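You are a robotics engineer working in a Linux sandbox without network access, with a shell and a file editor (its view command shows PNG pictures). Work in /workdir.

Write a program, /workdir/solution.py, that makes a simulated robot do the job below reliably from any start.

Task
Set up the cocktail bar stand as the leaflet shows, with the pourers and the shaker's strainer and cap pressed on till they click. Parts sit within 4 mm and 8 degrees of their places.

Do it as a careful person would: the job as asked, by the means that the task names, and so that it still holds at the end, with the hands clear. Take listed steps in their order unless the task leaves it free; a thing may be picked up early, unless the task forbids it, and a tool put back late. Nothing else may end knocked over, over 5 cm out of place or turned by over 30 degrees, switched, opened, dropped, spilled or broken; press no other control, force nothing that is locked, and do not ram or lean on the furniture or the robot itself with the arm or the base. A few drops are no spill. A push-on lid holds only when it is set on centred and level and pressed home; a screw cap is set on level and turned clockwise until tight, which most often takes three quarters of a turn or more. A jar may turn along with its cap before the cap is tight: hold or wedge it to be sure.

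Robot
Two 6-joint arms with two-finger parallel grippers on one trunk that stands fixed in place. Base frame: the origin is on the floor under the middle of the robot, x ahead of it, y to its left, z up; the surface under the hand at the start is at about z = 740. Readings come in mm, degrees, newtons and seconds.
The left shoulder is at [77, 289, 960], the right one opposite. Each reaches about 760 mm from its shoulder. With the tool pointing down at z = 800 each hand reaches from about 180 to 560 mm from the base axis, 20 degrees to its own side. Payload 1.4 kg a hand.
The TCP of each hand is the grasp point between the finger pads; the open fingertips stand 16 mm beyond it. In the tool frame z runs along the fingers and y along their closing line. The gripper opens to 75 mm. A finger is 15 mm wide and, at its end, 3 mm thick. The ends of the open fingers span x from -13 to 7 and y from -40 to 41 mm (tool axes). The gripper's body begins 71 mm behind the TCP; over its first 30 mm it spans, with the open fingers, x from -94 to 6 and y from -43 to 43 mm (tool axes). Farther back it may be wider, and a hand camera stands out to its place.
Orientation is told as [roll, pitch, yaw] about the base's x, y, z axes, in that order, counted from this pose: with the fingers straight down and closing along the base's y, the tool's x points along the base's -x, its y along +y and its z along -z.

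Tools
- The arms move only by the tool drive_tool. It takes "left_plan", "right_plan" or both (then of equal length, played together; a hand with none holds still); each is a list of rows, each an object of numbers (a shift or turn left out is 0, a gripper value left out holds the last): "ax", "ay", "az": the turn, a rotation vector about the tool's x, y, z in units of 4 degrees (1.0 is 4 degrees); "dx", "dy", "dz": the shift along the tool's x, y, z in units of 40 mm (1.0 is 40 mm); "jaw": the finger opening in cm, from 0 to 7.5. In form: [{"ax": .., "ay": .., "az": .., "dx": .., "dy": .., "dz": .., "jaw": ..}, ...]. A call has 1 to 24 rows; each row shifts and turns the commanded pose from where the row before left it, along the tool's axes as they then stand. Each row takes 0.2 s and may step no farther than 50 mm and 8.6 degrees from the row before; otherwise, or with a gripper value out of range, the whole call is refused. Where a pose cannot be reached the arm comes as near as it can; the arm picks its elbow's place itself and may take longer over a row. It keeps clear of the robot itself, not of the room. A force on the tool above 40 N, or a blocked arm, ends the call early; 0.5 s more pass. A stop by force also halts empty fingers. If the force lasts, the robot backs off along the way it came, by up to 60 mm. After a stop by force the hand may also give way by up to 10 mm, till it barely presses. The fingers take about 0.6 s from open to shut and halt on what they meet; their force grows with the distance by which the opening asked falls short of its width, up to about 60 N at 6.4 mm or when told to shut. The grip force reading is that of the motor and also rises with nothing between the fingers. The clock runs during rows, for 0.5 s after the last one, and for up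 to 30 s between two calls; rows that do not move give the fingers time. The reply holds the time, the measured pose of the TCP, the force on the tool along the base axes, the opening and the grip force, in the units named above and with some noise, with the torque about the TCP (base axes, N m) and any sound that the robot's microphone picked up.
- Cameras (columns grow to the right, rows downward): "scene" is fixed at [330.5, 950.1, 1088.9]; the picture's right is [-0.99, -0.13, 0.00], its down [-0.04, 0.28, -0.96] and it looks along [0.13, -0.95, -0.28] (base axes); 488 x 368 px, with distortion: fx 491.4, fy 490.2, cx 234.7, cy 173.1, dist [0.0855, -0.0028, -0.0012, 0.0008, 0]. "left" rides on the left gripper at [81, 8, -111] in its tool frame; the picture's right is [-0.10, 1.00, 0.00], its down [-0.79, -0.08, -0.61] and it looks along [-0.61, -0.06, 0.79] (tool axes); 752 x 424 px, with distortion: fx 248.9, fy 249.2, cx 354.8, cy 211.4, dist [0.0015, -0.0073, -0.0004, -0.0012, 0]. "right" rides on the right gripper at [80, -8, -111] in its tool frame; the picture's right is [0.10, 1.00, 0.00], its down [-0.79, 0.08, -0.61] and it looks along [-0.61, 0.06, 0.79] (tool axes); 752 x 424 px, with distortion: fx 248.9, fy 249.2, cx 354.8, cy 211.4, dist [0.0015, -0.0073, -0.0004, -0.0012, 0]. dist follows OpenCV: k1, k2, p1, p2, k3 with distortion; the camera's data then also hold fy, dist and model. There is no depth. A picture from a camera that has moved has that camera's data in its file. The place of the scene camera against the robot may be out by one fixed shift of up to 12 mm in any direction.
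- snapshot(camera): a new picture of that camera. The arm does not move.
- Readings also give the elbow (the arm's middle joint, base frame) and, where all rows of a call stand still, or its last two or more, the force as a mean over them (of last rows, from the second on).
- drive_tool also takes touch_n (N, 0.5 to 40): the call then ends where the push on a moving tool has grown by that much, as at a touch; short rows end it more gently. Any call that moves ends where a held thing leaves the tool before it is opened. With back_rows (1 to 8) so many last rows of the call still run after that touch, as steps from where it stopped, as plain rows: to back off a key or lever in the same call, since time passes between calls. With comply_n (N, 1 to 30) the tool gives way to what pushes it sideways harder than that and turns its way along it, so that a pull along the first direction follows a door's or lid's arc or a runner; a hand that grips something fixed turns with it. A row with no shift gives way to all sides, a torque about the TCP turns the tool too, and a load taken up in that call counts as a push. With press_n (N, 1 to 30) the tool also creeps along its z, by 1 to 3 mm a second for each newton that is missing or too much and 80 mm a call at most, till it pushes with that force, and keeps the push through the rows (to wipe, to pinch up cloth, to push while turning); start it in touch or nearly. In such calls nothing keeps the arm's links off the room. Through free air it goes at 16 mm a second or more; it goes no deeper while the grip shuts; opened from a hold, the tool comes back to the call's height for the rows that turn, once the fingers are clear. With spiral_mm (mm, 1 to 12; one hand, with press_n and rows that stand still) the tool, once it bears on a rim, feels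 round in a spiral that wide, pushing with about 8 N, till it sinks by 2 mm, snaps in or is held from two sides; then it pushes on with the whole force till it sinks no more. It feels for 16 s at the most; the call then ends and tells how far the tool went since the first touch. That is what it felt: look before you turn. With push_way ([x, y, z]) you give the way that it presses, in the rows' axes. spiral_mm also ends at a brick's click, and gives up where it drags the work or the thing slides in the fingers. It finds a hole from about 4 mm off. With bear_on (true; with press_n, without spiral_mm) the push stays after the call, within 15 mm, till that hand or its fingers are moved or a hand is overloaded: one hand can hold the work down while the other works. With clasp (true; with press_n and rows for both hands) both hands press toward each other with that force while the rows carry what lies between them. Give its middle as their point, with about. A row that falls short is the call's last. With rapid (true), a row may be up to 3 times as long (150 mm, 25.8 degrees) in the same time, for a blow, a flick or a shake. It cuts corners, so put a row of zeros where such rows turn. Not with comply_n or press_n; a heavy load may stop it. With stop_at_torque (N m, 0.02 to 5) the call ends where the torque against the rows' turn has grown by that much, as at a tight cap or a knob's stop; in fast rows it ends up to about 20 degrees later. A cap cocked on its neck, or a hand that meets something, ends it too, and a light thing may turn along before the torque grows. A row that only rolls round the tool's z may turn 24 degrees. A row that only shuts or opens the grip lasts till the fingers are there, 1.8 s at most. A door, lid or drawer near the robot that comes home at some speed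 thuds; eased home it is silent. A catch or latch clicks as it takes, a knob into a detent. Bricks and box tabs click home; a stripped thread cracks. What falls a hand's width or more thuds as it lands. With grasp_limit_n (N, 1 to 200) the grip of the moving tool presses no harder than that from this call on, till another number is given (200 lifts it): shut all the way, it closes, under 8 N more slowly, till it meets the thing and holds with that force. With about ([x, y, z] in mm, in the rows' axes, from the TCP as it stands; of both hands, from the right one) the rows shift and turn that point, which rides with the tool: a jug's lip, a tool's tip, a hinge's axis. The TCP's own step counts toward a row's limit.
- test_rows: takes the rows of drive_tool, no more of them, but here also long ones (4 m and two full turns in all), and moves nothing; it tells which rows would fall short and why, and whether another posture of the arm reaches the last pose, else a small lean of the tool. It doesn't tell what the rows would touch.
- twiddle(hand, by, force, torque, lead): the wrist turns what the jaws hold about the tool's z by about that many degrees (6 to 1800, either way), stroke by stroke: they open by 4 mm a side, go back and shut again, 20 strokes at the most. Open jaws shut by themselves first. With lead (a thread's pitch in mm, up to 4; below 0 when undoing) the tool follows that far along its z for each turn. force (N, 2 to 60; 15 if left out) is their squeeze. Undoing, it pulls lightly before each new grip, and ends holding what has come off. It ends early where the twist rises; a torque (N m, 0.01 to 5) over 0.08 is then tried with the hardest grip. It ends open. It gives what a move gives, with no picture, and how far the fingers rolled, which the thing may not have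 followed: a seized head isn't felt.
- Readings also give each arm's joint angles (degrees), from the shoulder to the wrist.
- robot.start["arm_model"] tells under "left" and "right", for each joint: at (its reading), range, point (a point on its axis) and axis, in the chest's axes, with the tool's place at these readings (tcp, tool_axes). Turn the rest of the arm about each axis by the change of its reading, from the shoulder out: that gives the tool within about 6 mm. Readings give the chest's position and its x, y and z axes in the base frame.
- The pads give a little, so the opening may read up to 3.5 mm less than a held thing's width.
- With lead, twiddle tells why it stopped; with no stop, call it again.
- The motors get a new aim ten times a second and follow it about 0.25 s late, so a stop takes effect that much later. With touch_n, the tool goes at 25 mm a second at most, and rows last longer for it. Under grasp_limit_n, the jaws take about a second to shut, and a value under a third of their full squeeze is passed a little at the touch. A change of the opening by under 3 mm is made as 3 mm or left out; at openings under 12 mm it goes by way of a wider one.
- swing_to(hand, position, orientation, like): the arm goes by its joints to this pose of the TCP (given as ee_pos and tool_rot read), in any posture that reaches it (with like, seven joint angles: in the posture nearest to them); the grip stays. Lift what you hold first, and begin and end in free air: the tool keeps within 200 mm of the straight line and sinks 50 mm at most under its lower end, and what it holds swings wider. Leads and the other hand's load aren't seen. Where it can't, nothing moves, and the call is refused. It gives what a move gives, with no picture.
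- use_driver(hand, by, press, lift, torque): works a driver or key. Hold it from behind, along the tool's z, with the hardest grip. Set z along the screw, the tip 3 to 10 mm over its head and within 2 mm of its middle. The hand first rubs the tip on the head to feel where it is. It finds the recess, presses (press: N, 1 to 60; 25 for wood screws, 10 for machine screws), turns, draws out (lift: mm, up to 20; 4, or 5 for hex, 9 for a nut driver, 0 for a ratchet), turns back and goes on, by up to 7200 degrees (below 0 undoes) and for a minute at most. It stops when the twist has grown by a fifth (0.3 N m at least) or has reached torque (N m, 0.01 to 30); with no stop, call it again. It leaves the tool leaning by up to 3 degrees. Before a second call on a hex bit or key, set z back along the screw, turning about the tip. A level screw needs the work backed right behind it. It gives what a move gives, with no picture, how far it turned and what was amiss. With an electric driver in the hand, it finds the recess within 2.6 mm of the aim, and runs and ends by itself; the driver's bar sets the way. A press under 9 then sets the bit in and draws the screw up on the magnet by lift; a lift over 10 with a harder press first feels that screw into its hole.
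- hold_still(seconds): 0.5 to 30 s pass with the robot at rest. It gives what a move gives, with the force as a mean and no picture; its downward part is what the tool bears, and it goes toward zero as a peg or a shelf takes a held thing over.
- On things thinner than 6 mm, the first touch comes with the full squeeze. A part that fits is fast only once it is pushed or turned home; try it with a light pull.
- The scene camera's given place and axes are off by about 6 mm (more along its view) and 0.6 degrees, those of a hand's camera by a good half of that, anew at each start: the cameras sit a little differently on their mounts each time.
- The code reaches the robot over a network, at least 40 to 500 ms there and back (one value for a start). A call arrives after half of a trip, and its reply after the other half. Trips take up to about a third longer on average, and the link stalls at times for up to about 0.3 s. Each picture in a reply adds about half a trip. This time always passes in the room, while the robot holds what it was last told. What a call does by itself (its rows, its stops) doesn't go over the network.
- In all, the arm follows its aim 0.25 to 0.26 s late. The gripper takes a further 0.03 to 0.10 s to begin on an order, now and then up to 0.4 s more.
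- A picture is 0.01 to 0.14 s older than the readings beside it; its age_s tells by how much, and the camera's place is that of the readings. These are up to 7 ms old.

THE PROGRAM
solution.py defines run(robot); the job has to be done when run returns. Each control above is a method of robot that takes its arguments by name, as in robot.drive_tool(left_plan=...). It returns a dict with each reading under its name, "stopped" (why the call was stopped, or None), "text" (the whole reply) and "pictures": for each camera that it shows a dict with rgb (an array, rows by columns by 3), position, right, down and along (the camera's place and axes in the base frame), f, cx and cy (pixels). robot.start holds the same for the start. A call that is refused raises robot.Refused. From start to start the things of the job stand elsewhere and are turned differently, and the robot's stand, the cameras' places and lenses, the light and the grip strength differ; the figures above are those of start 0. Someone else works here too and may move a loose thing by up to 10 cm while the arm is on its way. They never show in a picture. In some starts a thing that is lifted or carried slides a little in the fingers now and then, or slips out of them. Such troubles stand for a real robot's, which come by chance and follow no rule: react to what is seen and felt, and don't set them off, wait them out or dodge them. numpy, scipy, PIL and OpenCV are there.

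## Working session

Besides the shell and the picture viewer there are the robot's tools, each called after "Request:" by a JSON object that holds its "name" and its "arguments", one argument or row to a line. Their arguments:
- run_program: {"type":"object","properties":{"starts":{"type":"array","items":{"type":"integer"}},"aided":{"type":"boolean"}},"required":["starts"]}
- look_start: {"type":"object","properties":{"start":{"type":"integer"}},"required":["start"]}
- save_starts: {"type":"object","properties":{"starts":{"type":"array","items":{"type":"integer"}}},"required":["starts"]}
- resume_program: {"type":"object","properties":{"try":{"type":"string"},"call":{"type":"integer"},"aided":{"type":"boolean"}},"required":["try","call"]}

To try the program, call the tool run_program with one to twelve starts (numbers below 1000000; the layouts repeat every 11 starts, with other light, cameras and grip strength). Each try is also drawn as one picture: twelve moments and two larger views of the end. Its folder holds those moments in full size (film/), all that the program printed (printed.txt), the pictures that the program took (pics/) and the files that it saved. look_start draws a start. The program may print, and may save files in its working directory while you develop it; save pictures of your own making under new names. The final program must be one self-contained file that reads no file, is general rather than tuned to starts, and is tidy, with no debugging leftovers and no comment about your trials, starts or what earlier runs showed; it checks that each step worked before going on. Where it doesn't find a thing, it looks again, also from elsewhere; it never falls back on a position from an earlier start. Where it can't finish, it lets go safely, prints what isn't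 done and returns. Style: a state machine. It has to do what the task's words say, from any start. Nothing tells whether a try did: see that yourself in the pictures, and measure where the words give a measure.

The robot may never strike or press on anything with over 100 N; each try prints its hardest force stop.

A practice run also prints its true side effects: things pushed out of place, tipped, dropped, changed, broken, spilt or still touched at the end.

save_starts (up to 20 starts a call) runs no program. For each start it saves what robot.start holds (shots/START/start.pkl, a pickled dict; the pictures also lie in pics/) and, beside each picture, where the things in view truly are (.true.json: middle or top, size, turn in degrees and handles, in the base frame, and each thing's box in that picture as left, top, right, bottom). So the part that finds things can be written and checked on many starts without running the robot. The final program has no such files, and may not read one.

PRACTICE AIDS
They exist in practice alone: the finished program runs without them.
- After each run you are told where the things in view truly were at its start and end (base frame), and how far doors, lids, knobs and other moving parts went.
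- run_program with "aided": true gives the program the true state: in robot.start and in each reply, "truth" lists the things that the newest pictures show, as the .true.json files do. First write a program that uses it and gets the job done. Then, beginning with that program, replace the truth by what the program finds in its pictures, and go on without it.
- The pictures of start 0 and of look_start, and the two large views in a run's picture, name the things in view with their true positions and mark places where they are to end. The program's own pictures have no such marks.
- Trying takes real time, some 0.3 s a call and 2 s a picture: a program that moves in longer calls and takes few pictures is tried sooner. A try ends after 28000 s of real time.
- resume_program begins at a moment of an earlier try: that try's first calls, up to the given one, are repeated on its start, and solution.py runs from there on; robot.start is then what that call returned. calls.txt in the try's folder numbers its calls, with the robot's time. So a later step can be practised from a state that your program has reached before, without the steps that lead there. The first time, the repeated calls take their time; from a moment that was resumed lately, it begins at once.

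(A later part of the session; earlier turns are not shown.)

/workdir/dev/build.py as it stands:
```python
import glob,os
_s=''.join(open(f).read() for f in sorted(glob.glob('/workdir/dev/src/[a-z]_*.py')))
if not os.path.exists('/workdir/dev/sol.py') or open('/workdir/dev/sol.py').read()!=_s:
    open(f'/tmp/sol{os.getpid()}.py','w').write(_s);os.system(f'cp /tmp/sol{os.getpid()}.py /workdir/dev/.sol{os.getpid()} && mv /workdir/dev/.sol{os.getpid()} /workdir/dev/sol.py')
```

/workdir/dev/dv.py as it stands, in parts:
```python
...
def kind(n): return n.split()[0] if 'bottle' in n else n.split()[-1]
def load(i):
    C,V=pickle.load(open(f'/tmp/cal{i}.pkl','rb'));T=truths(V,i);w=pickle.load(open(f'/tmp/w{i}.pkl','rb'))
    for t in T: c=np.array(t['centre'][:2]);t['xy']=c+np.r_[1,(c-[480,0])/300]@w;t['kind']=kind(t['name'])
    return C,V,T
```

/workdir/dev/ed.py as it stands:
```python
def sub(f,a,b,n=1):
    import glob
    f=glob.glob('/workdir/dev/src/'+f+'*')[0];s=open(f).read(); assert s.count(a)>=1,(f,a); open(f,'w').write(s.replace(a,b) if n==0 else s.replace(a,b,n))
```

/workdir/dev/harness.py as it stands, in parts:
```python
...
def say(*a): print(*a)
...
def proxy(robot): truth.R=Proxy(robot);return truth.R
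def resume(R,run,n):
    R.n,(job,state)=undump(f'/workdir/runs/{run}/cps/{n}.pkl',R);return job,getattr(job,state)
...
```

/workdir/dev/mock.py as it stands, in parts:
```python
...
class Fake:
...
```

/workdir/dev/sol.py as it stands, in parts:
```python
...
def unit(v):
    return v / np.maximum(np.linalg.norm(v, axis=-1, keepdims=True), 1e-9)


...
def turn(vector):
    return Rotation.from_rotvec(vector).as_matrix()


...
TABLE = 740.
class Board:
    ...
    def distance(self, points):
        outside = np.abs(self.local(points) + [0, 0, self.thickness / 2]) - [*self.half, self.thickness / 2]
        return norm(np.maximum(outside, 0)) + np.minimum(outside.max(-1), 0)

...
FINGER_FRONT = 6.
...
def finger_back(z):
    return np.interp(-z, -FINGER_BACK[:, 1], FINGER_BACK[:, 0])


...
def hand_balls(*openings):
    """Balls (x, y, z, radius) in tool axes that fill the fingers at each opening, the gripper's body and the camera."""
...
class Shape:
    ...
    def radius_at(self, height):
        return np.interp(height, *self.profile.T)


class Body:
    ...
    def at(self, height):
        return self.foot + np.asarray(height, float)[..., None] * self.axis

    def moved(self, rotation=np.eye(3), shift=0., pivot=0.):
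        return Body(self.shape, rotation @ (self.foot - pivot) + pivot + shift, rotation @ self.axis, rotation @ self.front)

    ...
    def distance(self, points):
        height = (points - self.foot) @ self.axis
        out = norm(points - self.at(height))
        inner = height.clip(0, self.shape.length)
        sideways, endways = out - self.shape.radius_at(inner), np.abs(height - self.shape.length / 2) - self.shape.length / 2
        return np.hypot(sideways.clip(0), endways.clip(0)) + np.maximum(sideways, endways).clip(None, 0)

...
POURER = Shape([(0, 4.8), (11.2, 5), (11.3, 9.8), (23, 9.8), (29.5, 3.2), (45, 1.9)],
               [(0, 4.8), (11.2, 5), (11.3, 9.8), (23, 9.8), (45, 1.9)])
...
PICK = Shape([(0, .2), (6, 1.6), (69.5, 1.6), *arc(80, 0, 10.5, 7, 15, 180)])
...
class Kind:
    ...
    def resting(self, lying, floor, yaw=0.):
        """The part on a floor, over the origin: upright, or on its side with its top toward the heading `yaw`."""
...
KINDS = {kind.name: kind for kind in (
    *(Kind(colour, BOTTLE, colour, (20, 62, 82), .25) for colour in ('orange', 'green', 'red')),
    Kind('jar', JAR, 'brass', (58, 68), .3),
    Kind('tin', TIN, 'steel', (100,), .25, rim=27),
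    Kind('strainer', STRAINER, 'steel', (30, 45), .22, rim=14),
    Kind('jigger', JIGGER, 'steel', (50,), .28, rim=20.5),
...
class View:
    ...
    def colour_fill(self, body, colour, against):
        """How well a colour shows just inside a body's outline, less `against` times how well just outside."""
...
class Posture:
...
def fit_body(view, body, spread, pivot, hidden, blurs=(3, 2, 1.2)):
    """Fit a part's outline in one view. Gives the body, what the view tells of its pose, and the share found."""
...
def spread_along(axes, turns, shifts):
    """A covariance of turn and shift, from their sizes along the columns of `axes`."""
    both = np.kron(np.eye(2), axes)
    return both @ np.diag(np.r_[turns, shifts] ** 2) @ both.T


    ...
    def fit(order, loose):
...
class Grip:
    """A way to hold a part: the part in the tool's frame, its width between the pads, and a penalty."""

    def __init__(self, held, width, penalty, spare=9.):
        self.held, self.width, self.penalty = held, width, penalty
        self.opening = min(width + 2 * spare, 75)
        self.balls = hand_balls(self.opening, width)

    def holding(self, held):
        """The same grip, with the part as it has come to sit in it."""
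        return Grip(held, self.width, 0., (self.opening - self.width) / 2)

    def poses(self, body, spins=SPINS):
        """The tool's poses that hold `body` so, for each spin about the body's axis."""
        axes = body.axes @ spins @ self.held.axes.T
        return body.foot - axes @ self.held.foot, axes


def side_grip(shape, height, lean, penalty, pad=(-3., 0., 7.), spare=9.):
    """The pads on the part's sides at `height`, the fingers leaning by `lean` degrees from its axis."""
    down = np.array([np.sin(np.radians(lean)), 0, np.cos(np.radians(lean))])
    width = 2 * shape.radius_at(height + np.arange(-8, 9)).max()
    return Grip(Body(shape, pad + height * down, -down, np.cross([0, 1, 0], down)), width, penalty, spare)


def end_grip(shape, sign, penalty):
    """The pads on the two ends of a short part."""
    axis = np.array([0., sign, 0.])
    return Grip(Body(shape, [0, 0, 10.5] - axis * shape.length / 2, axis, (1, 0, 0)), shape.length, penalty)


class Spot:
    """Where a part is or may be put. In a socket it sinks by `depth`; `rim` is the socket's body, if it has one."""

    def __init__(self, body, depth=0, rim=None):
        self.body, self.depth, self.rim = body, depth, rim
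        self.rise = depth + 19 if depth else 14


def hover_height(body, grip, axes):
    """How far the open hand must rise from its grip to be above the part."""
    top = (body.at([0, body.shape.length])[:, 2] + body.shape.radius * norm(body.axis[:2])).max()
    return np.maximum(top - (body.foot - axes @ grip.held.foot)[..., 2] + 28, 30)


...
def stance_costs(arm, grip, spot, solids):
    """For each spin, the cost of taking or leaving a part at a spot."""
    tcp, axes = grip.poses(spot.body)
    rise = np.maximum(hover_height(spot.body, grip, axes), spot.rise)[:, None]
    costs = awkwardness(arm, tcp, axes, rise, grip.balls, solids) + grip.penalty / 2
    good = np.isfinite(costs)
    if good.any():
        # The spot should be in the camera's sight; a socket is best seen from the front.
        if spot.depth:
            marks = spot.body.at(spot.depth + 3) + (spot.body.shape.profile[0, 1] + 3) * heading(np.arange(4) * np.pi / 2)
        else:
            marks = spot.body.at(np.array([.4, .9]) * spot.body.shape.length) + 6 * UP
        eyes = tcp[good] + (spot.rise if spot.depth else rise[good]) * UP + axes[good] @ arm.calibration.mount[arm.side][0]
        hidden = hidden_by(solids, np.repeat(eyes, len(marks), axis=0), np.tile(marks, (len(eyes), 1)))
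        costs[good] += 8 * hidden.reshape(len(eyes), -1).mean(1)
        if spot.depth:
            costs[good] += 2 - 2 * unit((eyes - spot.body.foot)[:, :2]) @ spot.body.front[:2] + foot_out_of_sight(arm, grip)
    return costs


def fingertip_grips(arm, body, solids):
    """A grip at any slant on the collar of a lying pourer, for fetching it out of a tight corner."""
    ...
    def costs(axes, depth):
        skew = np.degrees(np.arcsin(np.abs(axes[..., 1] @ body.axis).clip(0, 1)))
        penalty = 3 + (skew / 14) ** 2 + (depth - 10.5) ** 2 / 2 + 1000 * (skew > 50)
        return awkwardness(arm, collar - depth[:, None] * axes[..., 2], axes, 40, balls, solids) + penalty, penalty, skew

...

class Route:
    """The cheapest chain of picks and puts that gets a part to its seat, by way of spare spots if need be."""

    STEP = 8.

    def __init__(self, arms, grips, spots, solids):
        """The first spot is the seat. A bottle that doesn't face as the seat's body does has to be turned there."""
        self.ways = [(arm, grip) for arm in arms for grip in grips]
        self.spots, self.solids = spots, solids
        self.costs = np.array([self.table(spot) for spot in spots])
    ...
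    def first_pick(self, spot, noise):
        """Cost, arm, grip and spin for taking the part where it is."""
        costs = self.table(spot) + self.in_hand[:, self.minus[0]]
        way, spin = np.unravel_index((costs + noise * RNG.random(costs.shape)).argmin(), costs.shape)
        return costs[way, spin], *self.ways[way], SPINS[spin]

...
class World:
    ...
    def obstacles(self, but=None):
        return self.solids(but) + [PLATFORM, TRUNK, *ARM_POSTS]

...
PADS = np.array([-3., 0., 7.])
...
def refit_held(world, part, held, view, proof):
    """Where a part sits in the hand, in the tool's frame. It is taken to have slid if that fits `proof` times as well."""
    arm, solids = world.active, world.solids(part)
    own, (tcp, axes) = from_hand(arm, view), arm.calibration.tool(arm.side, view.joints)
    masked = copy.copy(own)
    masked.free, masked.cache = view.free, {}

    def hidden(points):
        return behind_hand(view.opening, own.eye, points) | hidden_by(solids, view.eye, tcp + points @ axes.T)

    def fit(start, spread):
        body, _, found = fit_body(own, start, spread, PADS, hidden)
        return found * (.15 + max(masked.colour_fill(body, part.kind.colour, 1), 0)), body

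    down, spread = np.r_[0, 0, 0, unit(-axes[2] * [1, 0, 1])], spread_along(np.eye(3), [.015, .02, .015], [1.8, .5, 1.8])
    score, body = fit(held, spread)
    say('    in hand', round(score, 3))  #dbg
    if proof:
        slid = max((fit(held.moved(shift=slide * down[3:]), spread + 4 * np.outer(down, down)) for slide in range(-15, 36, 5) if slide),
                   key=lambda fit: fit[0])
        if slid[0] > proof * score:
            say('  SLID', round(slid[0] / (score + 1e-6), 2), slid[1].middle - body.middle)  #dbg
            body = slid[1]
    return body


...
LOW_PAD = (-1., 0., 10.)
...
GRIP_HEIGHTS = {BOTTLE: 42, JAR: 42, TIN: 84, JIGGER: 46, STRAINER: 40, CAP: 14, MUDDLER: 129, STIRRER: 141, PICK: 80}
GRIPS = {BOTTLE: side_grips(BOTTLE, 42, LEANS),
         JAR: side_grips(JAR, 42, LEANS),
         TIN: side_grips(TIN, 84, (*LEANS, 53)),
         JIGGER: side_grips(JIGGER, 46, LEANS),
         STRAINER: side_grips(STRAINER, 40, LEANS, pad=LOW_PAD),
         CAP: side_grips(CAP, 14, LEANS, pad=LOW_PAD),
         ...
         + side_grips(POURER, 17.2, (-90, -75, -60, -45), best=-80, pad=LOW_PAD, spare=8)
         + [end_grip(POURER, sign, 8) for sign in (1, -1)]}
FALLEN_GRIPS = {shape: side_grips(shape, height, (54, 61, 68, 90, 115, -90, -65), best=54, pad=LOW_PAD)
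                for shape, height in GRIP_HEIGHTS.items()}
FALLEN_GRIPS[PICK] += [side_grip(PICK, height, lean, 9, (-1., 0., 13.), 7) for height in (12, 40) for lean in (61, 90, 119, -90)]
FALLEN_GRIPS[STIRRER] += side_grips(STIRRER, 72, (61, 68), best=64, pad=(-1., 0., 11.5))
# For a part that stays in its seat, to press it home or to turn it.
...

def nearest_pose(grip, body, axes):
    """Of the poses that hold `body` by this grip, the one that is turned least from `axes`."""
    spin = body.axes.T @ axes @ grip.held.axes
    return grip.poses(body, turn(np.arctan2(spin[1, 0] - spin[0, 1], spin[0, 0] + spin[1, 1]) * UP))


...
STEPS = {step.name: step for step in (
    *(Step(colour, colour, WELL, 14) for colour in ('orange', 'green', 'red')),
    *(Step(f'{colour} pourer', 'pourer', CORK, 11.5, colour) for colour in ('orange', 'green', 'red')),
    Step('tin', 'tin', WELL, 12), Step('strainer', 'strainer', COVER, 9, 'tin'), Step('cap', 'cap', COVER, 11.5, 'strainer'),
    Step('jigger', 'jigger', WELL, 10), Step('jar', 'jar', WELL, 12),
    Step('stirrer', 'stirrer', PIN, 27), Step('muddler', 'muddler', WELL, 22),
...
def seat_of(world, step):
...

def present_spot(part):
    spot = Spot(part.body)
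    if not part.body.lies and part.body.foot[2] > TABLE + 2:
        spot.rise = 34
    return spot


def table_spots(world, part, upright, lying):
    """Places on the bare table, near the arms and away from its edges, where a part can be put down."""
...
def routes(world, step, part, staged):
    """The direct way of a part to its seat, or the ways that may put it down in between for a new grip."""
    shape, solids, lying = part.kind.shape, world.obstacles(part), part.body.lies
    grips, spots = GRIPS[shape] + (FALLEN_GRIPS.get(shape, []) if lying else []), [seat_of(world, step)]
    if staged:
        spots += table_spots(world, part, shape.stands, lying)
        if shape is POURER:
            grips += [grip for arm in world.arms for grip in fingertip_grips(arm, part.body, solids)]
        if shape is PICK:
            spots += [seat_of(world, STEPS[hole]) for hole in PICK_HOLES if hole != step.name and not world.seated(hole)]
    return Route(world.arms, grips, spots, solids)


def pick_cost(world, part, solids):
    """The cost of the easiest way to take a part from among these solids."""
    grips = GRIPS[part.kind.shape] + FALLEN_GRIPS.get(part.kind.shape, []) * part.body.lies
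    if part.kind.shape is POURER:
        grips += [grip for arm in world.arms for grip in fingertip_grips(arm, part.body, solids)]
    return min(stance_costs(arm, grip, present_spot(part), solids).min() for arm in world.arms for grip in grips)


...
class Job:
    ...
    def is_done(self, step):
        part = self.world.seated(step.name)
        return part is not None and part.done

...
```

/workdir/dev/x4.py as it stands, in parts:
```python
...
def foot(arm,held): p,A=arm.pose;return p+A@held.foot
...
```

```bash
cd /workdir/dev; sleep 200; cat /tmp/t10.log; cat > t11.py <<'E'
import pickle,numpy as np,sys,collections
np.set_printoptions(precision=1,suppress=True)
R=[r for f in sys.argv[1:] for r in pickle.load(open(f,'rb'))]
print(len(R))
for r in R:
    run,call,tag,k,tilt,was,V=r
    best=max((a for a in V if not isinstance(a,str)),key=lambda a:V[a][0])
    ratio=V[best][0]/(V['old'][0]+1e-6)
    if (ratio>1.4 or abs(tilt-V['old'][1])>5) and not (run.endswith('118') and 850<call<1120):
        print(run[4:],call,tag,k,'true',tilt,'was %.0f'%was[0],'| old %.2f %.0f'%V['old'][:2],V['old'][2],'| swing',best,'%.2f %.0f'%V[best][:2],V[best][2],'ratio %.2f'%ratio)
E
./py t11.py /tmp/r*.pkl
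```

```text
263

real	1m2.821s
user	1m59.956s
sys	0m2.314s
602
start110 301 try pourer true 4 was 0 | old 0.00 0 [ 1.7 -1.7 -0.5] | swing -0.1 0.16 5 [ 1.7 -1.6 -0.8] ratio 164650.76
start110 475 try pourer true 1 was 0 | old 0.00 0 [ 2.1 -1.4  0.6] | swing 0 0.21 1 [ 1.9 -1.4  0.7] ratio 207385.66
start110 477 try pourer true 2 was 1 | old 0.00 1 [1.1 0.1 0.2] | swing 0.1 0.19 5 [1.2 0.1 0.3] ratio 185531.52
start110 838 try muddler true 2 was 2 | old 0.16 2 [ 7.7 -0.9 -0. ] | swing -0.1 0.27 5 [ 2.4 -1.2 -0.8] ratio 1.69
start111 790 try muddler true 4 was 2 | old 0.15 1 [14.3  1.8  1.7] | swing -0.2 0.27 6 [8.2 2.6 0.2] ratio 1.75
start111 792 try muddler true 4 was 1 | old 0.18 1 [12.3  3.3  2.7] | swing -0.1 0.28 5 [8.6 3.8 1.9] ratio 1.57
start113 722 try jigger true 4 was 1 | old 0.13 2 [-6.4  2.9 -0.7] | swing 0 0.19 3 [-6.8  3.2 -0.5] ratio 1.50
start114 499 held tin true 1 was 0 | old 0.18 2 [ 5.  -0.7  0.9] | swing 0 0.25 2 [ 4.8 -0.2  0.5] ratio 1.40
start114 525 try tin true 7 was 2 | old 0.17 1 [4.3 3.8 1.6] | swing 0.2 0.23 2 [3.  5.9 0.8] ratio 1.33
start114 667 try jigger true 7 was 1 | old 0.05 1 [ 0.4  1.9 -2.5] | swing 0.1 0.16 7 [2.7 0.4 0.8] ratio 3.30
start114 670 held jigger true 7 was 1 | old 0.07 1 [ 0.6  1.5 -1.5] | swing -0.1 0.06 4 [-0.5  2.4 -5.2] ratio 0.89
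start114 680 held jigger true 13 was 9 | old 0.06 9 [1.2 3.6 0. ] | swing 0.1 0.15 13 [4.2 0.7 2.9] ratio 2.46
start114 688 try jigger true 9 was 0 | old 0.08 0 [-2.4  4.   5.3] | swing 0.2 0.11 14 [2.3 1.  3.2] ratio 1.33
start114 691 held jigger true 10 was 1 | old 0.06 1 [-3.1  2.7 -1.8] | swing 0.1 0.12 9 [-0.6  0.7  4. ] ratio 1.95
start114 702 try jigger true 8 was 2 | old 0.06 2 [-3.5  4.4  1.4] | swing 0.1 0.11 7 [-0.5  1.9  6.5] ratio 1.71
start114 704 try jigger true 7 was 2 | old 0.07 2 [-4.   6.  -1.3] | swing 0.2 0.12 11 [0.1 3.5 0.7] ratio 1.81
start114 707 held jigger true 8 was 2 | old 0.08 1 [-3.   3.   0.7] | swing 0 0.09 6 [-4.7  3.9 -3.8] ratio 1.24
start114 720 held jigger true 7 was 2 | old 0.08 2 [-2.9  3.   0.9] | swing 0.1 0.10 8 [0.  0.9 3.2] ratio 1.26
start114 743 try jigger true 12 was 0 | old 0.07 1 [-4.3  4.9 -0.5] | swing 0.2 0.11 10 [-1.4  2.7  4.4] ratio 1.49
start114 745 try jigger true 14 was 1 | old 0.07 1 [-6.4  4.4  6.2] | swing -0.1 0.06 5 [-7.8  5.   7. ] ratio 0.86
start114 750 held jigger true 15 was 0 | old 0.05 1 [-5.8  3.3  0.4] | swing 0.3 0.08 19 [0.5 0.  5.2] ratio 1.67
start114 753 held jigger true 15 was 0 | old 0.06 1 [-3.4  4.  -1.6] | swing 0.1 0.06 5 [-3.   3.7  0.1] ratio 1.02
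start114 756 held jigger true 15 was 0 | old 0.06 0 [ -5.9   5.  -29.3] | swing 0.1 0.09 6 [ -7.3   5.7 -28.9] ratio 1.50
start116 156 held green true 1 was 2 | old 0.16 1 [ 4.5 -7.6  3.1] | swing -0.1 0.25 5 [ 7.  -7.1  2.7] ratio 1.58
start116 339 held pourer true 89 was 89 | old 0.11 89 [ 8.6 -3.8  2.3] | swing 0.2 0.17 76 [10.6 -3.8  2.4] ratio 1.62
start116 347 held pourer true 88 was 89 | old 0.09 89 [5.9 1.5 0. ] | swing 0.1 0.18 84 [ 7.1  2.7 -1.1] ratio 2.02
start118 348 held pourer true 89 was 90 | old 0.00 90 [ 3.4  0.8 29.9] | swing -0.3 0.00 71 [ 4.  -9.3 24.6] ratio 2.74
start118 443 held pourer true 8 was 1 | old 0.15 0 [ 6.6  1.8 -5.2] | swing 0 0.21 2 [ 6.5  1.4 -5.6] ratio 1.40
start118 451 held pourer true 28 was 20 | old 0.08 19 [8.6 2.  0.3] | swing 0.1 0.14 20 [ 7.3  3.3 -1.1] ratio 1.77
start118 459 held pourer true 28 was 19 | old 0.12 19 [6.2 2.9 4.2] | swing 0.3 0.11 27 [5.9 3.1 3.9] ratio 0.91
start118 469 held pourer true 28 was 19 | old 0.10 20 [ 8.8  4.7 -0.8] | swing -0.1 0.11 20 [ 9.2  4.3 -0.3] ratio 1.15
start118 477 held pourer true 28 was 19 | old 0.09 18 [9.4 2.9 1.5] | swing 0.2 0.10 22 [9.2 2.8 2. ] ratio 1.11
start118 487 try pourer true 8 was 1 | old 0.06 1 [11.5 -0.7  1.2] | swing 0.3 0.12 21 [ 8.3  1.  -0.3] ratio 1.91
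start118 497 held pourer true 28 was 19 | old 0.09 19 [7.3 1.5 4.6] | swing 0.3 0.04 25 [11.3 -1.6  7.4] ratio 0.48
start118 512 held pourer true 27 was 18 | old 0.09 18 [10.1  4.2 -2.1] | swing -0.2 0.08 22 [10.7  4.3 -2.3] ratio 0.93
start118 515 held pourer true 9 was 0 | old 0.09 0 [ 9.5  2.4 -8.4] | swing 0 0.13 1 [11.   1.3 -7.1] ratio 1.51
start118 523 held pourer true 29 was 19 | old 0.11 19 [11.3  4.  -2.9] | swing 0 0.12 19 [11.   3.9 -2.6] ratio 1.09
start118 534 held pourer true 30 was 19 | old 0.09 19 [10.7  5.1 -1.5] | swing -0.2 0.10 22 [11.   4.6 -1. ] ratio 1.11
start118 537 held pourer true 29 was 18 | old 0.13 17 [ 15.3   8.5 -11.7] | swing 0 0.14 17 [ 15.4   8.6 -12. ] ratio 1.06
start118 822 try jigger true 9 was 1 | old 0.08 2 [ 1.3  5.5 -1.8] | swing 0.1 0.17 8 [3.7 3.9 1.3] ratio 2.18
start118 825 held jigger true 10 was 1 | old 0.08 1 [ 1.6  3.6 -1. ] | swing -0.2 0.08 8 [ 0.5  4.5 -3.1] ratio 1.02
start118 838 held jigger true 20 was 10 | old 0.06 10 [-0.2  4.7  1.2] | swing 0.1 0.13 19 [4.  2.4 2.2] ratio 2.20
start119 117 try orange true 1 was 0 | old 0.19 0 [ 3.6 -3.7  2.1] | swing 0.2 0.27 11 [ 3.  -1.2  1.8] ratio 1.46
start119 748 try jigger true 6 was 1 | old 0.07 1 [ 6.2 -3.7  2.3] | swing -0.1 0.16 5 [ 4.4 -3.   0.4] ratio 2.32
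start120 546 try pourer true 1 was 0 | old 0.14 1 [ 3.3 -1.3  1. ] | swing 0.1 0.23 5 [ 3.6 -1.1  1.8] ratio 1.61
```

```bash
cd /workdir/dev; cat t6.py; cat t9.py; cat harness.py | head -120; grep -n "stirrer\|candidate\|confirmed" ../runs/044_start118/printed.txt | tail -42 | cut -c1-150
```

```text
"""flip test on stored close views"""
from harness import *
import glob,re
sol.truth=lambda *a:0;sol.say=lambda *a:0;sol.keep=lambda *a,**k:0
def views_near(run,kind,mid):
    out={}
    for f in sorted(glob.glob(f'/workdir/runs/{run}/views/*_sight_{kind}.pkl')):
        v=undump(f)
        if norm(v.was.middle-mid)<45 and v.was.lies and v.call not in out: out[v.call]=v
    return list(out.values())
cases=[('043_start32','orange',[320.4,327.3,756.6],[.5,.9,.1]),('043_start27','red',[666.1,146,757.6],[-.2,-1,0]),('043_start29','tin',[598.1,57.4,770.1],[0,1,0]),
('043_start13','tin',[305.5,76.1,761.6],[.2,-1,0]),('043_start14','muddler',[490.2,-70.2,778.3],[1,-.1,0]),('043_start14','muddler',[522.8,143.5,752.3],[.3,-.9,.1]),('043_start14','jar',[308.7,-75.1,760],[-.7,-.7,0]),('043_start20','strainer',[689.4,245.9,761.4],[.9,.1,-.4])]
for run,k,mid,ax in cases:
    V=views_near(run,k,np.array(mid))[:3];kind=KINDS[k]
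    print(run,k,len(V),[v.call for v in V])
    if len(V)<2: continue
    floor=770 if mid[2]>775 else TABLE
    yaw=np.arctan2(ax[1],ax[0])
    for flip in (0,1):
        b=kind.resting(True,floor,yaw+flip*np.pi);b=b.moved(shift=(mid-b.middle)*[1,1,0])
        r=[]
        for s in (-24,-12,0,12,24):
            t=time.time();sc,bb=confirm(V,kind,b.moved(shift=s*heading(yaw)),V[0].solids);r.append((round(sc,2),(bb.middle-mid).round().astype(int).tolist()))
        print('  ',flip,r,round(time.time()-t,1))
    T=[t for t in V[0].truth or [] if tkind(t['name'])==k];print('   truth',[(np.array(t['centre'])-mid).round().tolist() for t in T],[t['yaw'] for t in T])
from harness import *
import mock
sol.say=lambda *a:0
R=proxy(mock.Fake(7));job,state=resume(R,'044_start117',416);w=job.world;step=job.step
part=[p for p in w.parts if p.kind is step.kind and not p.seat][0];b=part.body
print(b.middle,b.axis,'rack local',w.rack.local(b.middle),w.rack.origin,w.rack.yaw)
for p in w.parts:
    if norm(p.body.middle-b.middle)<200: print(p.kind.name,p.body.middle)
print([ (f.foot,f.shape.radius) for f in w.fixtures[3:]], w.leaflet.local(b.middle))
S=w.obstacles(part);arm=w.arms[1]
def rep(tag,S):
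    G=GRIPS[POURER]+fingertip_grips(arm,b,S);c=np.array([stance_costs(arm,g,Spot(b),S) for g in G]);print(tag,c.min(1).round())
    k,s=np.unravel_index(c.argmin(),c.shape);tcp,ax=G[k].poses(b,SPINS[s]);j=arm.joints_for(tcp,ax)
    print('   held',G[k].held.axis,'z',ax[:,2],'y',ax[:,1],'joints',np.degrees(j),'room',joint_room(j).round(1),'gaps',[(type(x).__name__,clearance([x],'right',j[None],tcp[None],ax[None],G[k].balls)[0][0].round(1)) for x in S if clearance([x],'right',j[None],tcp[None],ax[None],G[k].balls)[0][0]<15],'h',clearance([],'right',j[None],tcp[None],ax[None],G[k].balls)[1])
rep('all',S);rep('all',S)
rep('no picks',[s for s in S if getattr(s,'shape',0) is not PICK])
rep('no picks/rack',[s for s in S if getattr(s,'shape',0) is not PICK and s is not w.rack])
rep('none',[])
import sys,os,pickle,time,traceback
sys.path.insert(0,'/workdir/dev')
from sol import *
import sol
np.set_printoptions(precision=1,suppress=True,linewidth=170)
class Proxy:
    def __init__(s,robot): s._r=robot;s.n=0;s.start=robot.start;s.Refused=robot.Refused;s.log=[];s.truth={};s.clock=0;s.note(robot.start)
    def note(s,r):
        s.clock=r.get('clock',s.clock);s.last_truth=r.get('truth') or getattr(s,'last_truth',None)
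        if r.get('truth'): s.log.append((s.n,s.clock,[(t['name'],t['centre'],t['tilt'],t['yaw']) for t in r['truth']]))
    def __getattr__(s,k):
        if k.startswith('_'): raise AttributeError(k)
        f=getattr(s._r,k)
        def call(**kw):
            s.n+=1;r=f(**kw);s.note(r)
            if k!='snapshot':
                ex={a:b for a,b in r.items() if b and type(s._r).__name__!='Fake' and not any(w in a for w in ('ee_pos','tool_rot','contact_force','wrist_torque','width','joint angles','elbow','chest','truth','text','stops so far','pictures','clock','allow','gripper_force','mean'))}
                if ex: print('   ! call',s.n,k,ex)
            return r
        return call
class Pk(pickle.Pickler):
    def persistent_id(s,o):
        if isinstance(o,Proxy): return 'robot'
        if isinstance(o,Kind): return 'K'+o.name
        if isinstance(o,Shape): return next(('S'+k.name for k in KINDS.values() if k.shape is o),None)
def dump(o,name):
    with open(name,'wb') as f: Pk(f).dump(o)
def undump(name,robot=None):
    u=pickle.Unpickler(open(name,'rb'));u.persistent_load=lambda i: robot if i=='robot' else KINDS[i[1:]] if i[0]=='K' else KINDS[i[1:]].shape
    return u.load()
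def checkpoint(R,o,tag):
    dump((R.n,o),f'cp_{tag}.pkl');print(f'CHECKPOINT {tag} call {R.n} clock {R.clock}')
def restore(R,run,tag):
    R.n,o=undump(f'/workdir/runs/{run}/cp_{tag}.pkl',R);return o
def keep(view,tag,**extra):
    v=copy.copy(view);v.cache={};v.truth=truth.R.last_truth;v.call=truth.R.n;v.__dict__.update(extra);os.makedirs('views',exist_ok=True);keep.n+=1
    dump(v,f'views/{keep.n:03d}_{tag}.pkl')
keep.n=0
def tkind(n): return n.split()[0] if 'bottle' in n else n.split()[-1]
def truth_of(R,kind,near=None):
    L=[t for t in R.last_truth or [] if tkind(t['name'])==kind]
    if near is not None: L=sorted(L,key=lambda t:norm(np.array(t['centre'])-near))[:1]
    return [(t['centre'],'tilt',t['tilt'],'yaw',t['yaw'],t['foot_top_z']) for t in L]

def ang(R): return np.degrees(turn_of(R))
def perr(arm,tcp,axes,point=np.zeros(3)):
    p,A=arm.pose;return (p+A@point-tcp-axes@point).round(1),ang(A@axes.T).round(1)
def truth(kind,body):
    L=[t for t in truth.R.last_truth or [] if tkind(t['name'])==kind.name]
    if not L: return ''
    t=min(L,key=lambda t:norm(np.array(t['centre'])-body.middle));return f"T{(np.array(t['centre'])-body.middle).round().astype(int).tolist()} z{t['foot_top_z']} tilt{t['tilt']} yaw{t['yaw']}"
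def say(*a): print(*a)
for _k in ('ang','perr','truth','say','keep'): setattr(sol,_k,globals()[_k])
class Pk(Pk):
    def persistent_id(s,o):
        if isinstance(o,Step): return 'T'+o.name
        if isinstance(o,Shape) and not any(k.shape is o for k in KINDS.values()): return None
        return super().persistent_id(o)
def undump(name,robot=None):
    u=pickle.Unpickler(open(name,'rb'));u.persistent_load=lambda i: robot if i=='robot' else KINDS[i[1:]] if i[0]=='K' else STEPS[i[1:]] if i[0]=='T' else KINDS[i[1:]].shape
    return u.load()
def proxy(robot): truth.R=Proxy(robot);return truth.R
def resume(R,run,n):
    R.n,(job,state)=undump(f'/workdir/runs/{run}/cps/{n}.pkl',R);return job,getattr(job,state)
def mark(R,job,state):
    os.makedirs('cps',exist_ok=True);dump((R.n,(job,state.__name__)),f'cps/{R.n}.pkl');print(f'[{R.n} {R.clock:.0f}s] {state.__name__}')

def summary(R,job):
    pickle.dump(R.log,open('truthlog.pkl','wb'))
    print('setbacks',{k:v for k,v in job.setbacks.items() if v},'calls',R.n,'clock',R.clock)
    print('.'*2400)
import contextlib
@contextlib.contextmanager
def quiet():
    a,b=sol.say,sol.keep;n=[0]
    def k(*x,**y):
        n[0]+=1
        if n[0]<=3: b(*x,**y)
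    sol.say,sol.keep=(lambda *x:0),k
    try: yield
    finally: sol.say,sol.keep=a,b
sol.quiet=quiet
_confirm=sol.confirm
def confirm(*a):
    with quiet(): return _confirm(*a)
sol.confirm=confirm
19:  confirmed 0.82 [483.3 482.5 763. ] [-0. -0.  1.] T[4, 3, 2] z[740.0, 790.0] tilt0 yaw-28.0
20:  candidate strainer [ 418.2 -371.8  762.5] [0. 0. 1.] 1.23 T[5, 3, 0] z[740.0, 785.0] tilt0 yaw-125.0
21:  confirmed 1.02 [ 417.  -373.2  759.5] [0. 0. 1.] T[6, 4, 3] z[740.0, 785.0] tilt0 yaw-125.0
22:  candidate tin [645.2 124.2 789.8] [0. 0. 1.] 1.22 T[5, 4, 0] z[740.0, 840.0] tilt0 yaw-110.0
23:  confirmed 1.04 [646.9 124.5 787.4] [ 0. -0.  1.] T[3, 3, 3] z[740.0, 840.0] tilt0 yaw-110.0
871:  candidate jigger [562.7 106.4 794.9] [0. 0. 1.] 0.5 T[-235, -89, -37] z[729.0, 788.0] tilt84 yaw57.0
872:  confirmed 0.27 [556.7 123.1 794.6] [ 0. -0.  1.] T[-229, -106, -37] z[729.0, 788.0] tilt84 yaw57.0
873:  candidate jigger [561.7 177.4 794.9] [0. 0. 1.] 0.65 T[-234, -160, -37] z[729.0, 788.0] tilt84 yaw57.0
874:  confirmed 0 [561.7 177.4 794.9] [0. 0. 1.] T[-234, -160, -37] z[729.0, 788.0] tilt84 yaw57.0
875:  candidate jigger [322.8  14.  758.3] [-1.   0.3  0.1] 0.63 T[5, 3, 0] z[729.0, 788.0] tilt84 yaw57.0
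876:  confirmed 0.77 [327.8  20.4 751.7] [-0.9  0.3  0.1] T[0, -3, 6] z[729.0, 788.0] tilt84 yaw57.0
971:stirrer cost 2.9 right axis [-0.4 -0.  -0.9] at [ 562.2 -251.8  818.5]
981:TROUBLE stirrer: stopped in row 1 (right hand): the held thing left the tool; the commanded pose is now the measured one
986:  candidate stirrer [ 663.1 -237.6  745.4] [-1.  -0.3  0. ] 1.47 T[0, -1, 1] z[731.0, 761.0] tilt88 yaw107.0
987:  confirmed 0.0 [ 664.5 -234.6  745.5] [-1.  -0.3  0. ] T[-1, -4, 1] z[731.0, 761.0] tilt88 yaw107.0
988:  candidate stirrer [ 486.9 -270.1  769.4] [-0.1 -1.   0. ] 0.78 T[176, 31, -23] z[731.0, 761.0] tilt88 yaw107.0
989:  confirmed 0.36 [ 481.8 -274.5  767.8] [ 0. -1. -0.] T[181, 36, -22] z[731.0, 761.0] tilt88 yaw107.0
992:stirrer cost 24.5 right axis [-0.9 -0.  -0.4] at [ 481.8 -274.5  767.8]
996:TROUBLE stirrer: the part is not where it was
1002:stirrer cost 39.5 right axis [-0.9 -0.  -0.4] at [ 483.  -275.5  760.8]
1008:TROUBLE stirrer: the hand has met something
1014:stirrer cost 26.6 right axis [-0.9 -0.  -0.4] at [ 480.1 -277.6  767.2]
1020:TROUBLE stirrer: the part is not where it was
1026:stirrer cost 41.3 right axis [ 0.9 -0.  -0.4] at [ 491.  -276.4  774.1]
1029:TROUBLE stirrer: the part is not where it was
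1035:stirrer cost 51.4 right axis [ 0.9 -0.  -0.4] at [ 502.8 -278.8  774.6]
1041:TROUBLE stirrer: the hand did not get down to the part
1045:TROUBLE stirrer: the part is lost
1049:  candidate stirrer [ 671.6 -239.9  745.4] [-1.  -0.2  0. ] 1.38 T[-9, 1, 1] z[731.0, 761.0] tilt88 yaw107.0
1050:  confirmed 0.26 [ 677.  -237.1  743.1] [-1.  -0.1 -0. ] T[-14, -2, 3] z[731.0, 761.0] tilt88 yaw107.0
1051:  candidate stirrer [ 484.5 -272.8  767.1] [-0.1 -1.   0.1] 0.69 T[178, 34, -21] z[731.0, 761.0] tilt88 yaw107.0
1052:  confirmed 0.2 [ 487.2 -277.7  755.1] [-0.1 -1.   0.2] T[176, 39, -9] z[731.0, 761.0] tilt88 yaw107.0
1053:  candidate stirrer [ 646.6 -152.7  818.5] [0. 0. 1.] 0.61 T[16, -86, -72] z[731.0, 761.0] tilt88 yaw107.0
1054:  confirmed 0.2 [ 648.9 -158.1  819.8] [-0.1  0.1  1. ] T[14, -81, -74] z[731.0, 761.0] tilt88 yaw107.0
1055:  candidate stirrer [ 654.4 -242.3  745.4] [1.  0.3 0. ] 1.97 T[9, 3, 1] z[731.0, 761.0] tilt88 yaw107.0
1056:  confirmed 0.99 [ 654.5 -243.1  745.8] [1.  0.3 0. ] T[8, 4, 0] z[731.0, 761.0] tilt88 yaw107.0
1059:stirrer cost inf left axis [-0. -0. -1.] at [ 654.5 -243.1  745.8]
1060:TROUBLE stirrer: no arm can take the part
1066:stirrer cost inf left axis [-0. -0. -1.] at [ 654.6 -243.2  742.7]
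1067:TROUBLE stirrer: no arm can take the part
1319:Not done: stirrer
1321:setbacks {'red pourer': 2, 'cap': 1, 'jigger': 2, 'stirrer': 9} calls 1713 clock 3152.9
```

```bash
cd /workdir/runs; grep -H "TROUBLE.*left the tool" 0[3-4]*/printed.txt | sed 's/printed.txt:TROUBLE//; s/stopped in//; s/the held.*//' ; for r in 044_start118 044_start119; do grep -n -B14 "TROUBLE stirrer.*left the tool" $r/printed.txt | grep -v "lag " | cut -c1-170; done
```

```text
035_start3/ pick 2:  row 6 (right hand): 
035_start3/ pick 3:  row 11 (right hand): 
036_start3/ red pourer:  row 8 (right hand): 
038_start10/ pick 4:  row 8 (right hand): 
038_start10/ pick 4:  row 24 (left hand): 
038_start7/ red pourer:  row 5 (right hand): 
040_start18/ red pourer:  row 1 (right hand): 
040_start18/ stirrer:  row 7 (right hand): 
043_start13/ red pourer:  row 11 (right hand): 
044_start118/ stirrer:  row 1 (right hand): 
044_start119/ green pourer:  row 5 (right hand): 
044_start119/ stirrer:  row 4 (right hand): 
044_start119/ muddler:  row 8 (right hand): 
967-[1154 2122s] inspect
968-    sight [-2.3  3.1 -0.5] [0.  0.2 0. ] 0.64 T[5, 0, 1] z[758.0, 826.0] tilt0 yaw-58.0
969-[1155 2122s] choose
970-[1155 2122s] plan
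971-stirrer cost 2.9 right axis [-0.4 -0.  -0.9] at [ 562.2 -251.8  818.5]
972-[1155 2122s] approach
973-    sight [-3.1 -1.5 -0. ] [-1.   0.4  0. ] 0.23 T[9, 5, 0] z[744.0, 893.0] tilt2 yaw-97.0
974-[1158 2133s] grasp
975-  at grip [-1.6  0.2 -4.2] [-0.   1.1 -0.2]
976-  closed 15.4 16.0
977-[1164 2141s] lift
978-[1166 2143s] carry
979-  put cost 1.6 [456.   18.3 745. ] [0. 0. 1.]
980-   ! call 1167 drive_tool {'stopped': 'stopped in row 1 (right hand): the held thing left the tool; the commanded pose is now the measured one', 'heard': 'thud', 'sto
981:TROUBLE stirrer: stopped in row 1 (right hand): the held thing left the tool; the commanded pose is now the measured one
675-    tip score 0.33
676-  tip 3 [ 1.2 -1.  -2.4] T[6, 0, 2] z[787.0, 936.0] tilt0 yaw-58.0 mine [ 1.8  1.6 57.2]
677-[816 1607s] peck
678-    stand [-0.5 -0.4 -1.7] 0.31
679-    rim [-1.3 -0.1 -0.1] 0.56
680-    stand [-2.  -0.5 -2.1] 0.31
681-    rim [-1.3 -0.  -0.1] 0.55
682-  peck 0.9 [-4.2  2.1  1.1]
683-[824 1619s] withdraw
684-[826 1622s] sight_tip
686-   ! call 830 drive_tool {'stopped': 'stopped in row 4 (right hand): the held thing left the tool; the commanded pose is now the measured one', 'stopped in row 4 (rig
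687:TROUBLE stirrer: stopped in row 4 (right hand): the held thing left the tool; the commanded pose is now the measured one
```

```bash
cd /workdir/dev; cp -r src src_bak7; cat ed.py; cat > /tmp/e1.py <<'E'
from ed import sub
# ---- rough grips
sub('h','''    """A way to hold a part: the part in the tool's frame, its width between the pads, and a penalty."""

    def __init__(self, held, width, penalty, spare=9.):
        self.held, self.width, self.penalty = held, width, penalty
''','''    """A way to hold a part: the part in the tool's frame, its width between the pads, and a penalty.

    A rough grip is good enough to fetch the part, but not to seat it.
    """

    def __init__(self, held, width, penalty, spare=9., rough=False):
        self.held, self.width, self.penalty, self.rough = held, width, penalty, rough
''')
sub('h','''        return Grip(held, self.width, 0., (self.opening - self.width) / 2)
''','''        return Grip(held, self.width, 0., (self.opening - self.width) / 2, self.rough)
''')
sub('h','''class Spot:
''','''def rough_grips(kind):
    """Grips all along a lying part, each with the fingers' lowest corner just over the floor."""
    shape, finger = kind.shape, np.mgrid[-40:FINGER_FRONT + .1:.5, 0:1, -20:16.1:.5].reshape(3, -1).T
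    finger = finger[finger[:, 0] >= finger_back(finger[:, 2])]
    for height in np.arange(4, shape.length - 2, max(shape.length / 16, 4)):
        for lean in (*range(-144, -35, 18), *range(36, 145, 18)):
            up = np.sign(lean) * turn([0, np.radians(lean), 0])[:, 0]
            over = finger @ up - (finger @ up).min() - min(kind.resting(True, 0).at(height)[2] - .5, 7)
            held = side_grip(shape, height, lean, 0, finger[np.abs(over) < .5].mean(0)).held
            covered = (finger - held.foot) @ held.axis + np.array([[0], [-2.5], [2.5]])
            widths = 2 * np.sqrt((shape.radius_at(covered) ** 2 - over ** 2).clip(0)).max(1)
            penalty = 6 + 20 / widths[0] + ((abs(lean) - 90) / 30) ** 2 + ((height - .6 * shape.length) / 25) ** 2
            grip = Grip(held, widths[0], penalty, 8., True)
            balls = hand_balls(grip.opening)
            if np.ptp(widths) < 3 and (held.distance(balls[:, :3]) - balls[:, 3]).min() > 3:
                yield grip


class Spot:
''')
sub('h','''    good = np.isfinite(costs)
    if good.any():
        # The spot''','''    if spot.depth and grip.rough:
        costs[:] = np.inf
    good = np.isfinite(costs)
    if good.any():
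        # The spot''')
sub('h','''class Route:
''','''def least_cost(arms, grip, part, solids):
    return min(stance_costs(arm, grip, present_spot(part), solids).min() for arm in arms)


def fetching_grips(arms, part, solids):
    """More grips for a part that lies awkwardly: the few rough ones that are easiest there."""
    grips = sorted(rough_grips(part.kind) if part.body.lies else [], key=lambda grip: least_cost(arms, grip, part, solids))[:4]
    if part.kind.shape is POURER:
        grips += [grip for arm in arms for grip in fingertip_grips(arm, part.body, solids)]
    return grips


class Route:
''')
sub('k','''def present_spot(part):
    spot = Spot(part.body)
    if not part.body.lies and part.body.foot[2] > TABLE + 2:
        spot.rise = 34
    return spot


''','')
sub('h','''def hover_height(''','''def present_spot(part):
    spot = Spot(part.body)
    if not part.body.lies and part.body.foot[2] > TABLE + 2:
        spot.rise = 34
    return spot


def hover_height(''')
sub('k','''[end_grip(POURER, sign, 8) for''','''[end_grip(POURER, sign, 20) for''')
sub('k','''(54, 61, 68, 90, 115, -90, -65), best=54, pad=LOW_PAD)
                for shape, height in GRIP_HEIGHTS.items()}
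FALLEN_GRIPS[PICK] += [side_grip(PICK, height, lean, 9, (-1., 0., 13.), 7) for height in (12, 40) for lean in (61, 90, 119, -90)]
''','''(54, 61, 68), best=54, pad=LOW_PAD) for shape, height in GRIP_HEIGHTS.items()}
''')
sub('k','''        if shape is POURER:
            grips += [grip for arm in world.arms for grip in fingertip_grips(arm, part.body, solids)]
        if shape is PICK:''','''        grips += fetching_grips(world.arms, part, solids)
        if shape is PICK:''')
sub('k','''    grips = GRIPS[part.kind.shape] + FALLEN_GRIPS.get(part.kind.shape, []) * part.body.lies
    if part.kind.shape is POURER:
        grips += [grip for arm in world.arms for grip in fingertip_grips(arm, part.body, solids)]
    return min(stance_costs(arm, grip, present_spot(part), solids).min() for arm in world.arms for grip in grips)
''','''    return min(least_cost(world.arms, grip, part, solids) for grip in usual_grips(part) + fetching_grips(world.arms, part, solids))
''')
sub('k','''    grips, spots = GRIPS[shape] + (FALLEN_GRIPS.get(shape, []) if lying else []), [seat_of(world, step)]
''','''    grips, spots = usual_grips(part), [seat_of(world, step)]
''')
sub('k','''def nearest_pose(''','''def usual_grips(part):
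    return GRIPS[part.kind.shape] + FALLEN_GRIPS.get(part.kind.shape, []) * part.body.lies


def nearest_pose(''')
sub('k','''    shape, solids, lying = part.kind.shape, world.obstacles(part), part.body.lies
''','''    shape, solids = part.kind.shape, world.obstacles(part)
''')
sub('k','''shape.stands, lying)''','''shape.stands, part.body.lies)''')
# ---- swing in the pads
sub('j','''    """Where a part sits in the hand, in the tool's frame. It is taken to have slid if that fits `proof` times as well."""''',
'''    """Where a part sits in the hand, in the tool's frame.

    It is taken to have swung between the pads if that fits much better, and to have slid if that fits `proof` times as well.
    """''')
sub('j','''    def fit(start, spread):
        body, _, found = fit_body(own, start, spread, PADS, hidden)
        return found * (.15 + max(masked.colour_fill(body, part.kind.colour, 1), 0)), body

    down, spread = np.r_[0, 0, 0, unit(-axes[2] * [1, 0, 1])], spread_along(np.eye(3), [.015, .02, .015], [1.8, .5, 1.8])
    score, body = fit(held, spread)
    say('    in hand', round(score, 3))  #dbg
    if proof:
        slid = max((fit(held.moved(shift=slide * down[3:]), spread + 4 * np.outer(down, down)) for slide in range(-15, 36, 5) if slide),
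                   key=lambda fit: fit[0])
        if slid[0] > proof * score:
            say('  SLID', round(slid[0] / (score + 1e-6), 2), slid[1].middle - body.middle)  #dbg
            body = slid[1]
    return body
''','''    def fit(start, spread, doubt):
        body, _, found = fit_body(own, start, spread, PADS, hidden)
        return found * (.15 + max(masked.colour_fill(body, part.kind.colour, 1), 0)) / doubt, body

    down = np.r_[0, 0, 0, unit(-axes[2] * [1, 0, 1])]
    loose, hinged = (spread_along(np.eye(3), [.015, swing, .015], [shift, .5, shift]) for swing, shift in ((.02, 1.8), (.04, .6)))
    fits = [fit(held, loose, 1)] + [fit(held.moved(turn([0, swing, 0]), 0, PADS), hinged, 1.7) for swing in (-.2, -.1, .1, .2)]
    if proof:
        fits += [fit(held.moved(shift=slide * down[3:]), loose + 4 * np.outer(down, down), proof) for slide in range(-15, 36, 5) if slide]
    best = int(np.argmax([fit[0] for fit in fits]))  #dbg
    say('    in hand', round(fits[0][0], 3), *(['SWUNG' if best < 5 else 'SLID', round(fits[best][0], 3)] if best else []))  #dbg
    return max(fits, key=lambda fit: fit[0])[1]
''')
E
./py /tmp/e1.py 2>&1 || PYTHONPATH=. ./py /tmp/e1.py; python3 build.py
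cat > t12.py <<'E'
from harness import *
for k in KINDS.values():
    t=time.time();G=list(rough_grips(k));print(k.name,len(G),round(time.time()-t,2),sorted({round(g.width) for g in G}))
import mock
sol.say=lambda *a:0
def show(run,n,lay):
    R=proxy(mock.Fake(lay));job,state=resume(R,run,n);w=job.world;step=job.step or next(s for s in STEPS.values() if not job.is_done(s))
    for p in w.parts:
        if p.kind is step.kind and not p.seat:
            t=time.time();S=w.obstacles(p)
            print(run,step.name,p.body.middle,p.body.axis)
            for g in fetching_grips(w.arms,p,S): print('   grip h %.0f'%((PADS-g.held.foot)@g.held.axis),g.held.axis,'w %.1f pen %.1f cost %.1f'%(g.width,g.penalty,least_cost(w.arms,g,p,S)),g.rough)
            print('  t',round(time.time()-t,1));r=routes(w,step,p,True);c,arm,g,spin=r.first_pick(present_spot(p),0);print('  route',c,arm.side,g.held.axis,g.width,g.rough,round(time.time()-t,1))
show('044_start117',416,7)
E
./py t12.py; grep -n "\] plan$" ../runs/044_start118/printed.txt | tail -16 | tr '\n' ' '; grep -n -A1 "\] plan$" ../runs/044_start119/printed.txt | grep -B1 "stirrer cost" | tail -24
```

```text
def sub(f,a,b,n=1):
    import glob
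    f=glob.glob('/workdir/dev/src/'+f+'*')[0];s=open(f).read(); assert s.count(a)>=1,(f,a); open(f,'w').write(s.replace(a,b) if n==0 else s.replace(a,b,n))
orange 177 0.25 [19, 36, 37, 38, 39, 40]
green 177 0.25 [19, 36, 37, 38, 39, 40]
red 177 0.25 [19, 36, 37, 38, 39, 40]
jar 208 0.25 [47, 48]
tin 208 0.27 [48, 49, 50, 51, 52, 53, 54, 55]
strainer 106 0.17 [28, 55, 56, 57, 58, 59, 60]
jigger 154 0.18 [32, 33, 34, 35, 36, 37, 38, 39, 40, 41, 42]
cap 70 0.08 [34]
muddler 198 0.27 [15, 16, 17, 18, 19, 20, 21, 22, 23, 24]
stirrer 196 0.27 [5, 14, 15, 16]
pick 185 0.25 [3, 11, 13, 14]
pourer 116 0.18 [6, 18, 19, 20]
044_start117 red pourer [ 657.7 -376.4  747.7] [ 0.8  0.6 -0. ]
   grip h 8 [-0.6 -0.   0.8] w 19.6 pen 10.8 cost 46.0 True
   grip h 40 [-0.8 -0.   0.6] w 5.8 pen 11.2 cost 46.3 True
   grip h 8 [-0.8 -0.   0.6] w 19.6 pen 9.0 cost 61.6 True
   grip h 18 [ 0.6 -0.   0.8] w 19.6 pen 11.1 cost inf True
   grip h 18 [-0.5  0.8  0.4] w 27.5 pen 31.5 cost 55.3 False
  t 1.9
  route 72.80458024200712 right [0. 1. 0.] 45.0 False 12.6
682:[792 1499s] plan 878:[1053 1954s] plan 934:[1119 2062s] plan 970:[1155 2122s] plan 991:[1195 2205s] plan 1001:[1209 2247s] plan 1013:[1229 2298s] plan 1025:[1245 2340s] plan 1034:[1259 2379s] plan 1058:[1332 2536s] plan 1065:[1338 2551s] plan 1072:[1345 2571s] plan 1108:[1385 2632s] plan 1139:[1430 2700s] plan 1184:[1514 2820s] plan 1232:[1604 2944s] plan 656:[787 1550s] plan
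657-stirrer cost 7.2 right axis [-0.9 -0.  -0.5] at [ 637.8 -238.8  816.3]
--
695:[852 1675s] plan
696-stirrer cost 17.5 right axis [ 0.9 -0.  -0.4] at [431.8  83.3 773.5]
--
713:[891 1762s] plan
714-stirrer cost inf left axis [-0. -0. -1.] at [464.4  20.9 776.1]
--
720:[902 1792s] plan
721-stirrer cost inf left axis [-0. -0. -1.] at [464.6  21.5 775.8]
--
727:[911 1820s] plan
728-stirrer cost inf left axis [-0. -0. -1.] at [466.1  20.5 775.7]
--
734:[922 1853s] plan
735-stirrer cost inf left axis [-0. -0. -1.] at [466.6  23.7 775.3]
--
741:[931 1882s] plan
742-stirrer cost inf left axis [-0. -0. -1.] at [466.1  22.2 774.9]
--
748:[940 1904s] plan
749-stirrer cost inf left axis [-0. -0. -1.] at [466.9  24.6 776.4]
```

```bash
cd /workdir/dev; cat > /tmp/e2.py <<'E'
from ed import sub
sub('h','np.arange(4, shape.length - 2, max(shape.length / 16, 4))','np.arange(0, shape.length, max(shape.length / 16, 2.5))')
sub('h','''            widths = 2 * np.sqrt((shape.radius_at(covered) ** 2 - over ** 2).clip(0)).max(1)
''','''            widths = 2 * np.sqrt((np.interp(covered, *shape.profile.T, 0, 0) ** 2 - over ** 2).clip(.01)).max(1)
''')
E
PYTHONPATH=. ./py /tmp/e2.py; python3 build.py; cat >> t12.py <<'E'
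show('044_start118',1332,8)
show('044_start119',891,9)
show('044_start119',852,9)
E
./py t12.py | tail -32
```

```text
stirrer 196 0.27 [5, 13, 15, 16]
pick 196 0.27 [1, 2, 3, 9, 12, 13, 14]
pourer 181 0.27 [5, 6, 10, 18, 19, 20]
044_start117 red pourer [ 657.7 -376.4  747.7] [ 0.8  0.6 -0. ]
   grip h 0 [-0.8 -0.   0.6] w 9.8 pen 10.6 cost 21.5 True
   grip h 6 [-0.6 -0.   0.8] w 19.6 pen 11.0 cost 39.5 True
   grip h 42 [-0.8 -0.   0.6] w 5.4 pen 11.5 cost 40.3 True
   grip h 9 [-0.6 -0.   0.8] w 19.6 pen 10.8 cost 47.2 True
   grip h 18 [-0.5  0.8  0.4] w 27.5 pen 31.5 cost 55.3 False
  t 2.4
  route 52.22595262082967 right [-0.8 -0.   0.6] 9.839816609223606 True 15.2
044_start118 stirrer [ 654.5 -243.1  745.8] [1.  0.3 0. ]
   grip h 102 [-0.8 -0.   0.6] w 5.0 pen 11.7 cost 10.8 True
   grip h 93 [-0.8 -0.   0.6] w 5.0 pen 11.5 cost 11.5 True
   grip h 112 [-0.8 -0.   0.6] w 5.0 pen 12.2 cost 11.7 True
   grip h 121 [-0.8 -0.   0.6] w 5.0 pen 13.0 cost 14.9 True
  t 0.9
  route 39.02704041472274 right [-0.8 -0.   0.6] 4.999959563260722 True 9.1
044_start119 stirrer [464.4  20.9 776.1] [0.9 0.4 0.1]
   grip h 11 [-1.  -0.   0.3] w 5.0 pen 20.6 cost 12.5 True
   grip h 10 [-0.8 -0.   0.6] w 5.0 pen 21.7 cost 12.8 True
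   grip h 21 [-1.  -0.   0.3] w 5.0 pen 18.4 cost 13.0 True
   grip h 20 [-0.8 -0.   0.6] w 5.0 pen 19.5 cost 13.1 True
  t 2.2
  route 45.041017015779126 right [-1.  -0.   0.3] 4.99999393161432 True 12.3
044_start119 stirrer [431.8  83.3 773.5] [-0.3 -1.   0. ]
   grip h 139 [ 1.  -0.  -0.3] w 16.0 pen 11.7 cost 13.7 True
   grip h 139 [ 0.8 -0.  -0.6] w 16.0 pen 12.7 cost 14.2 True
   grip h 141 [-1.  -0.   0.3] w 16.0 pen 11.7 cost 14.7 True
   grip h 140 [-0.8 -0.   0.6] w 16.0 pen 12.7 cost 15.2 True
  t 2.2
  route 31.280853748696657 left [-0.9 -0.  -0.4] 16.0 False 11.9
```

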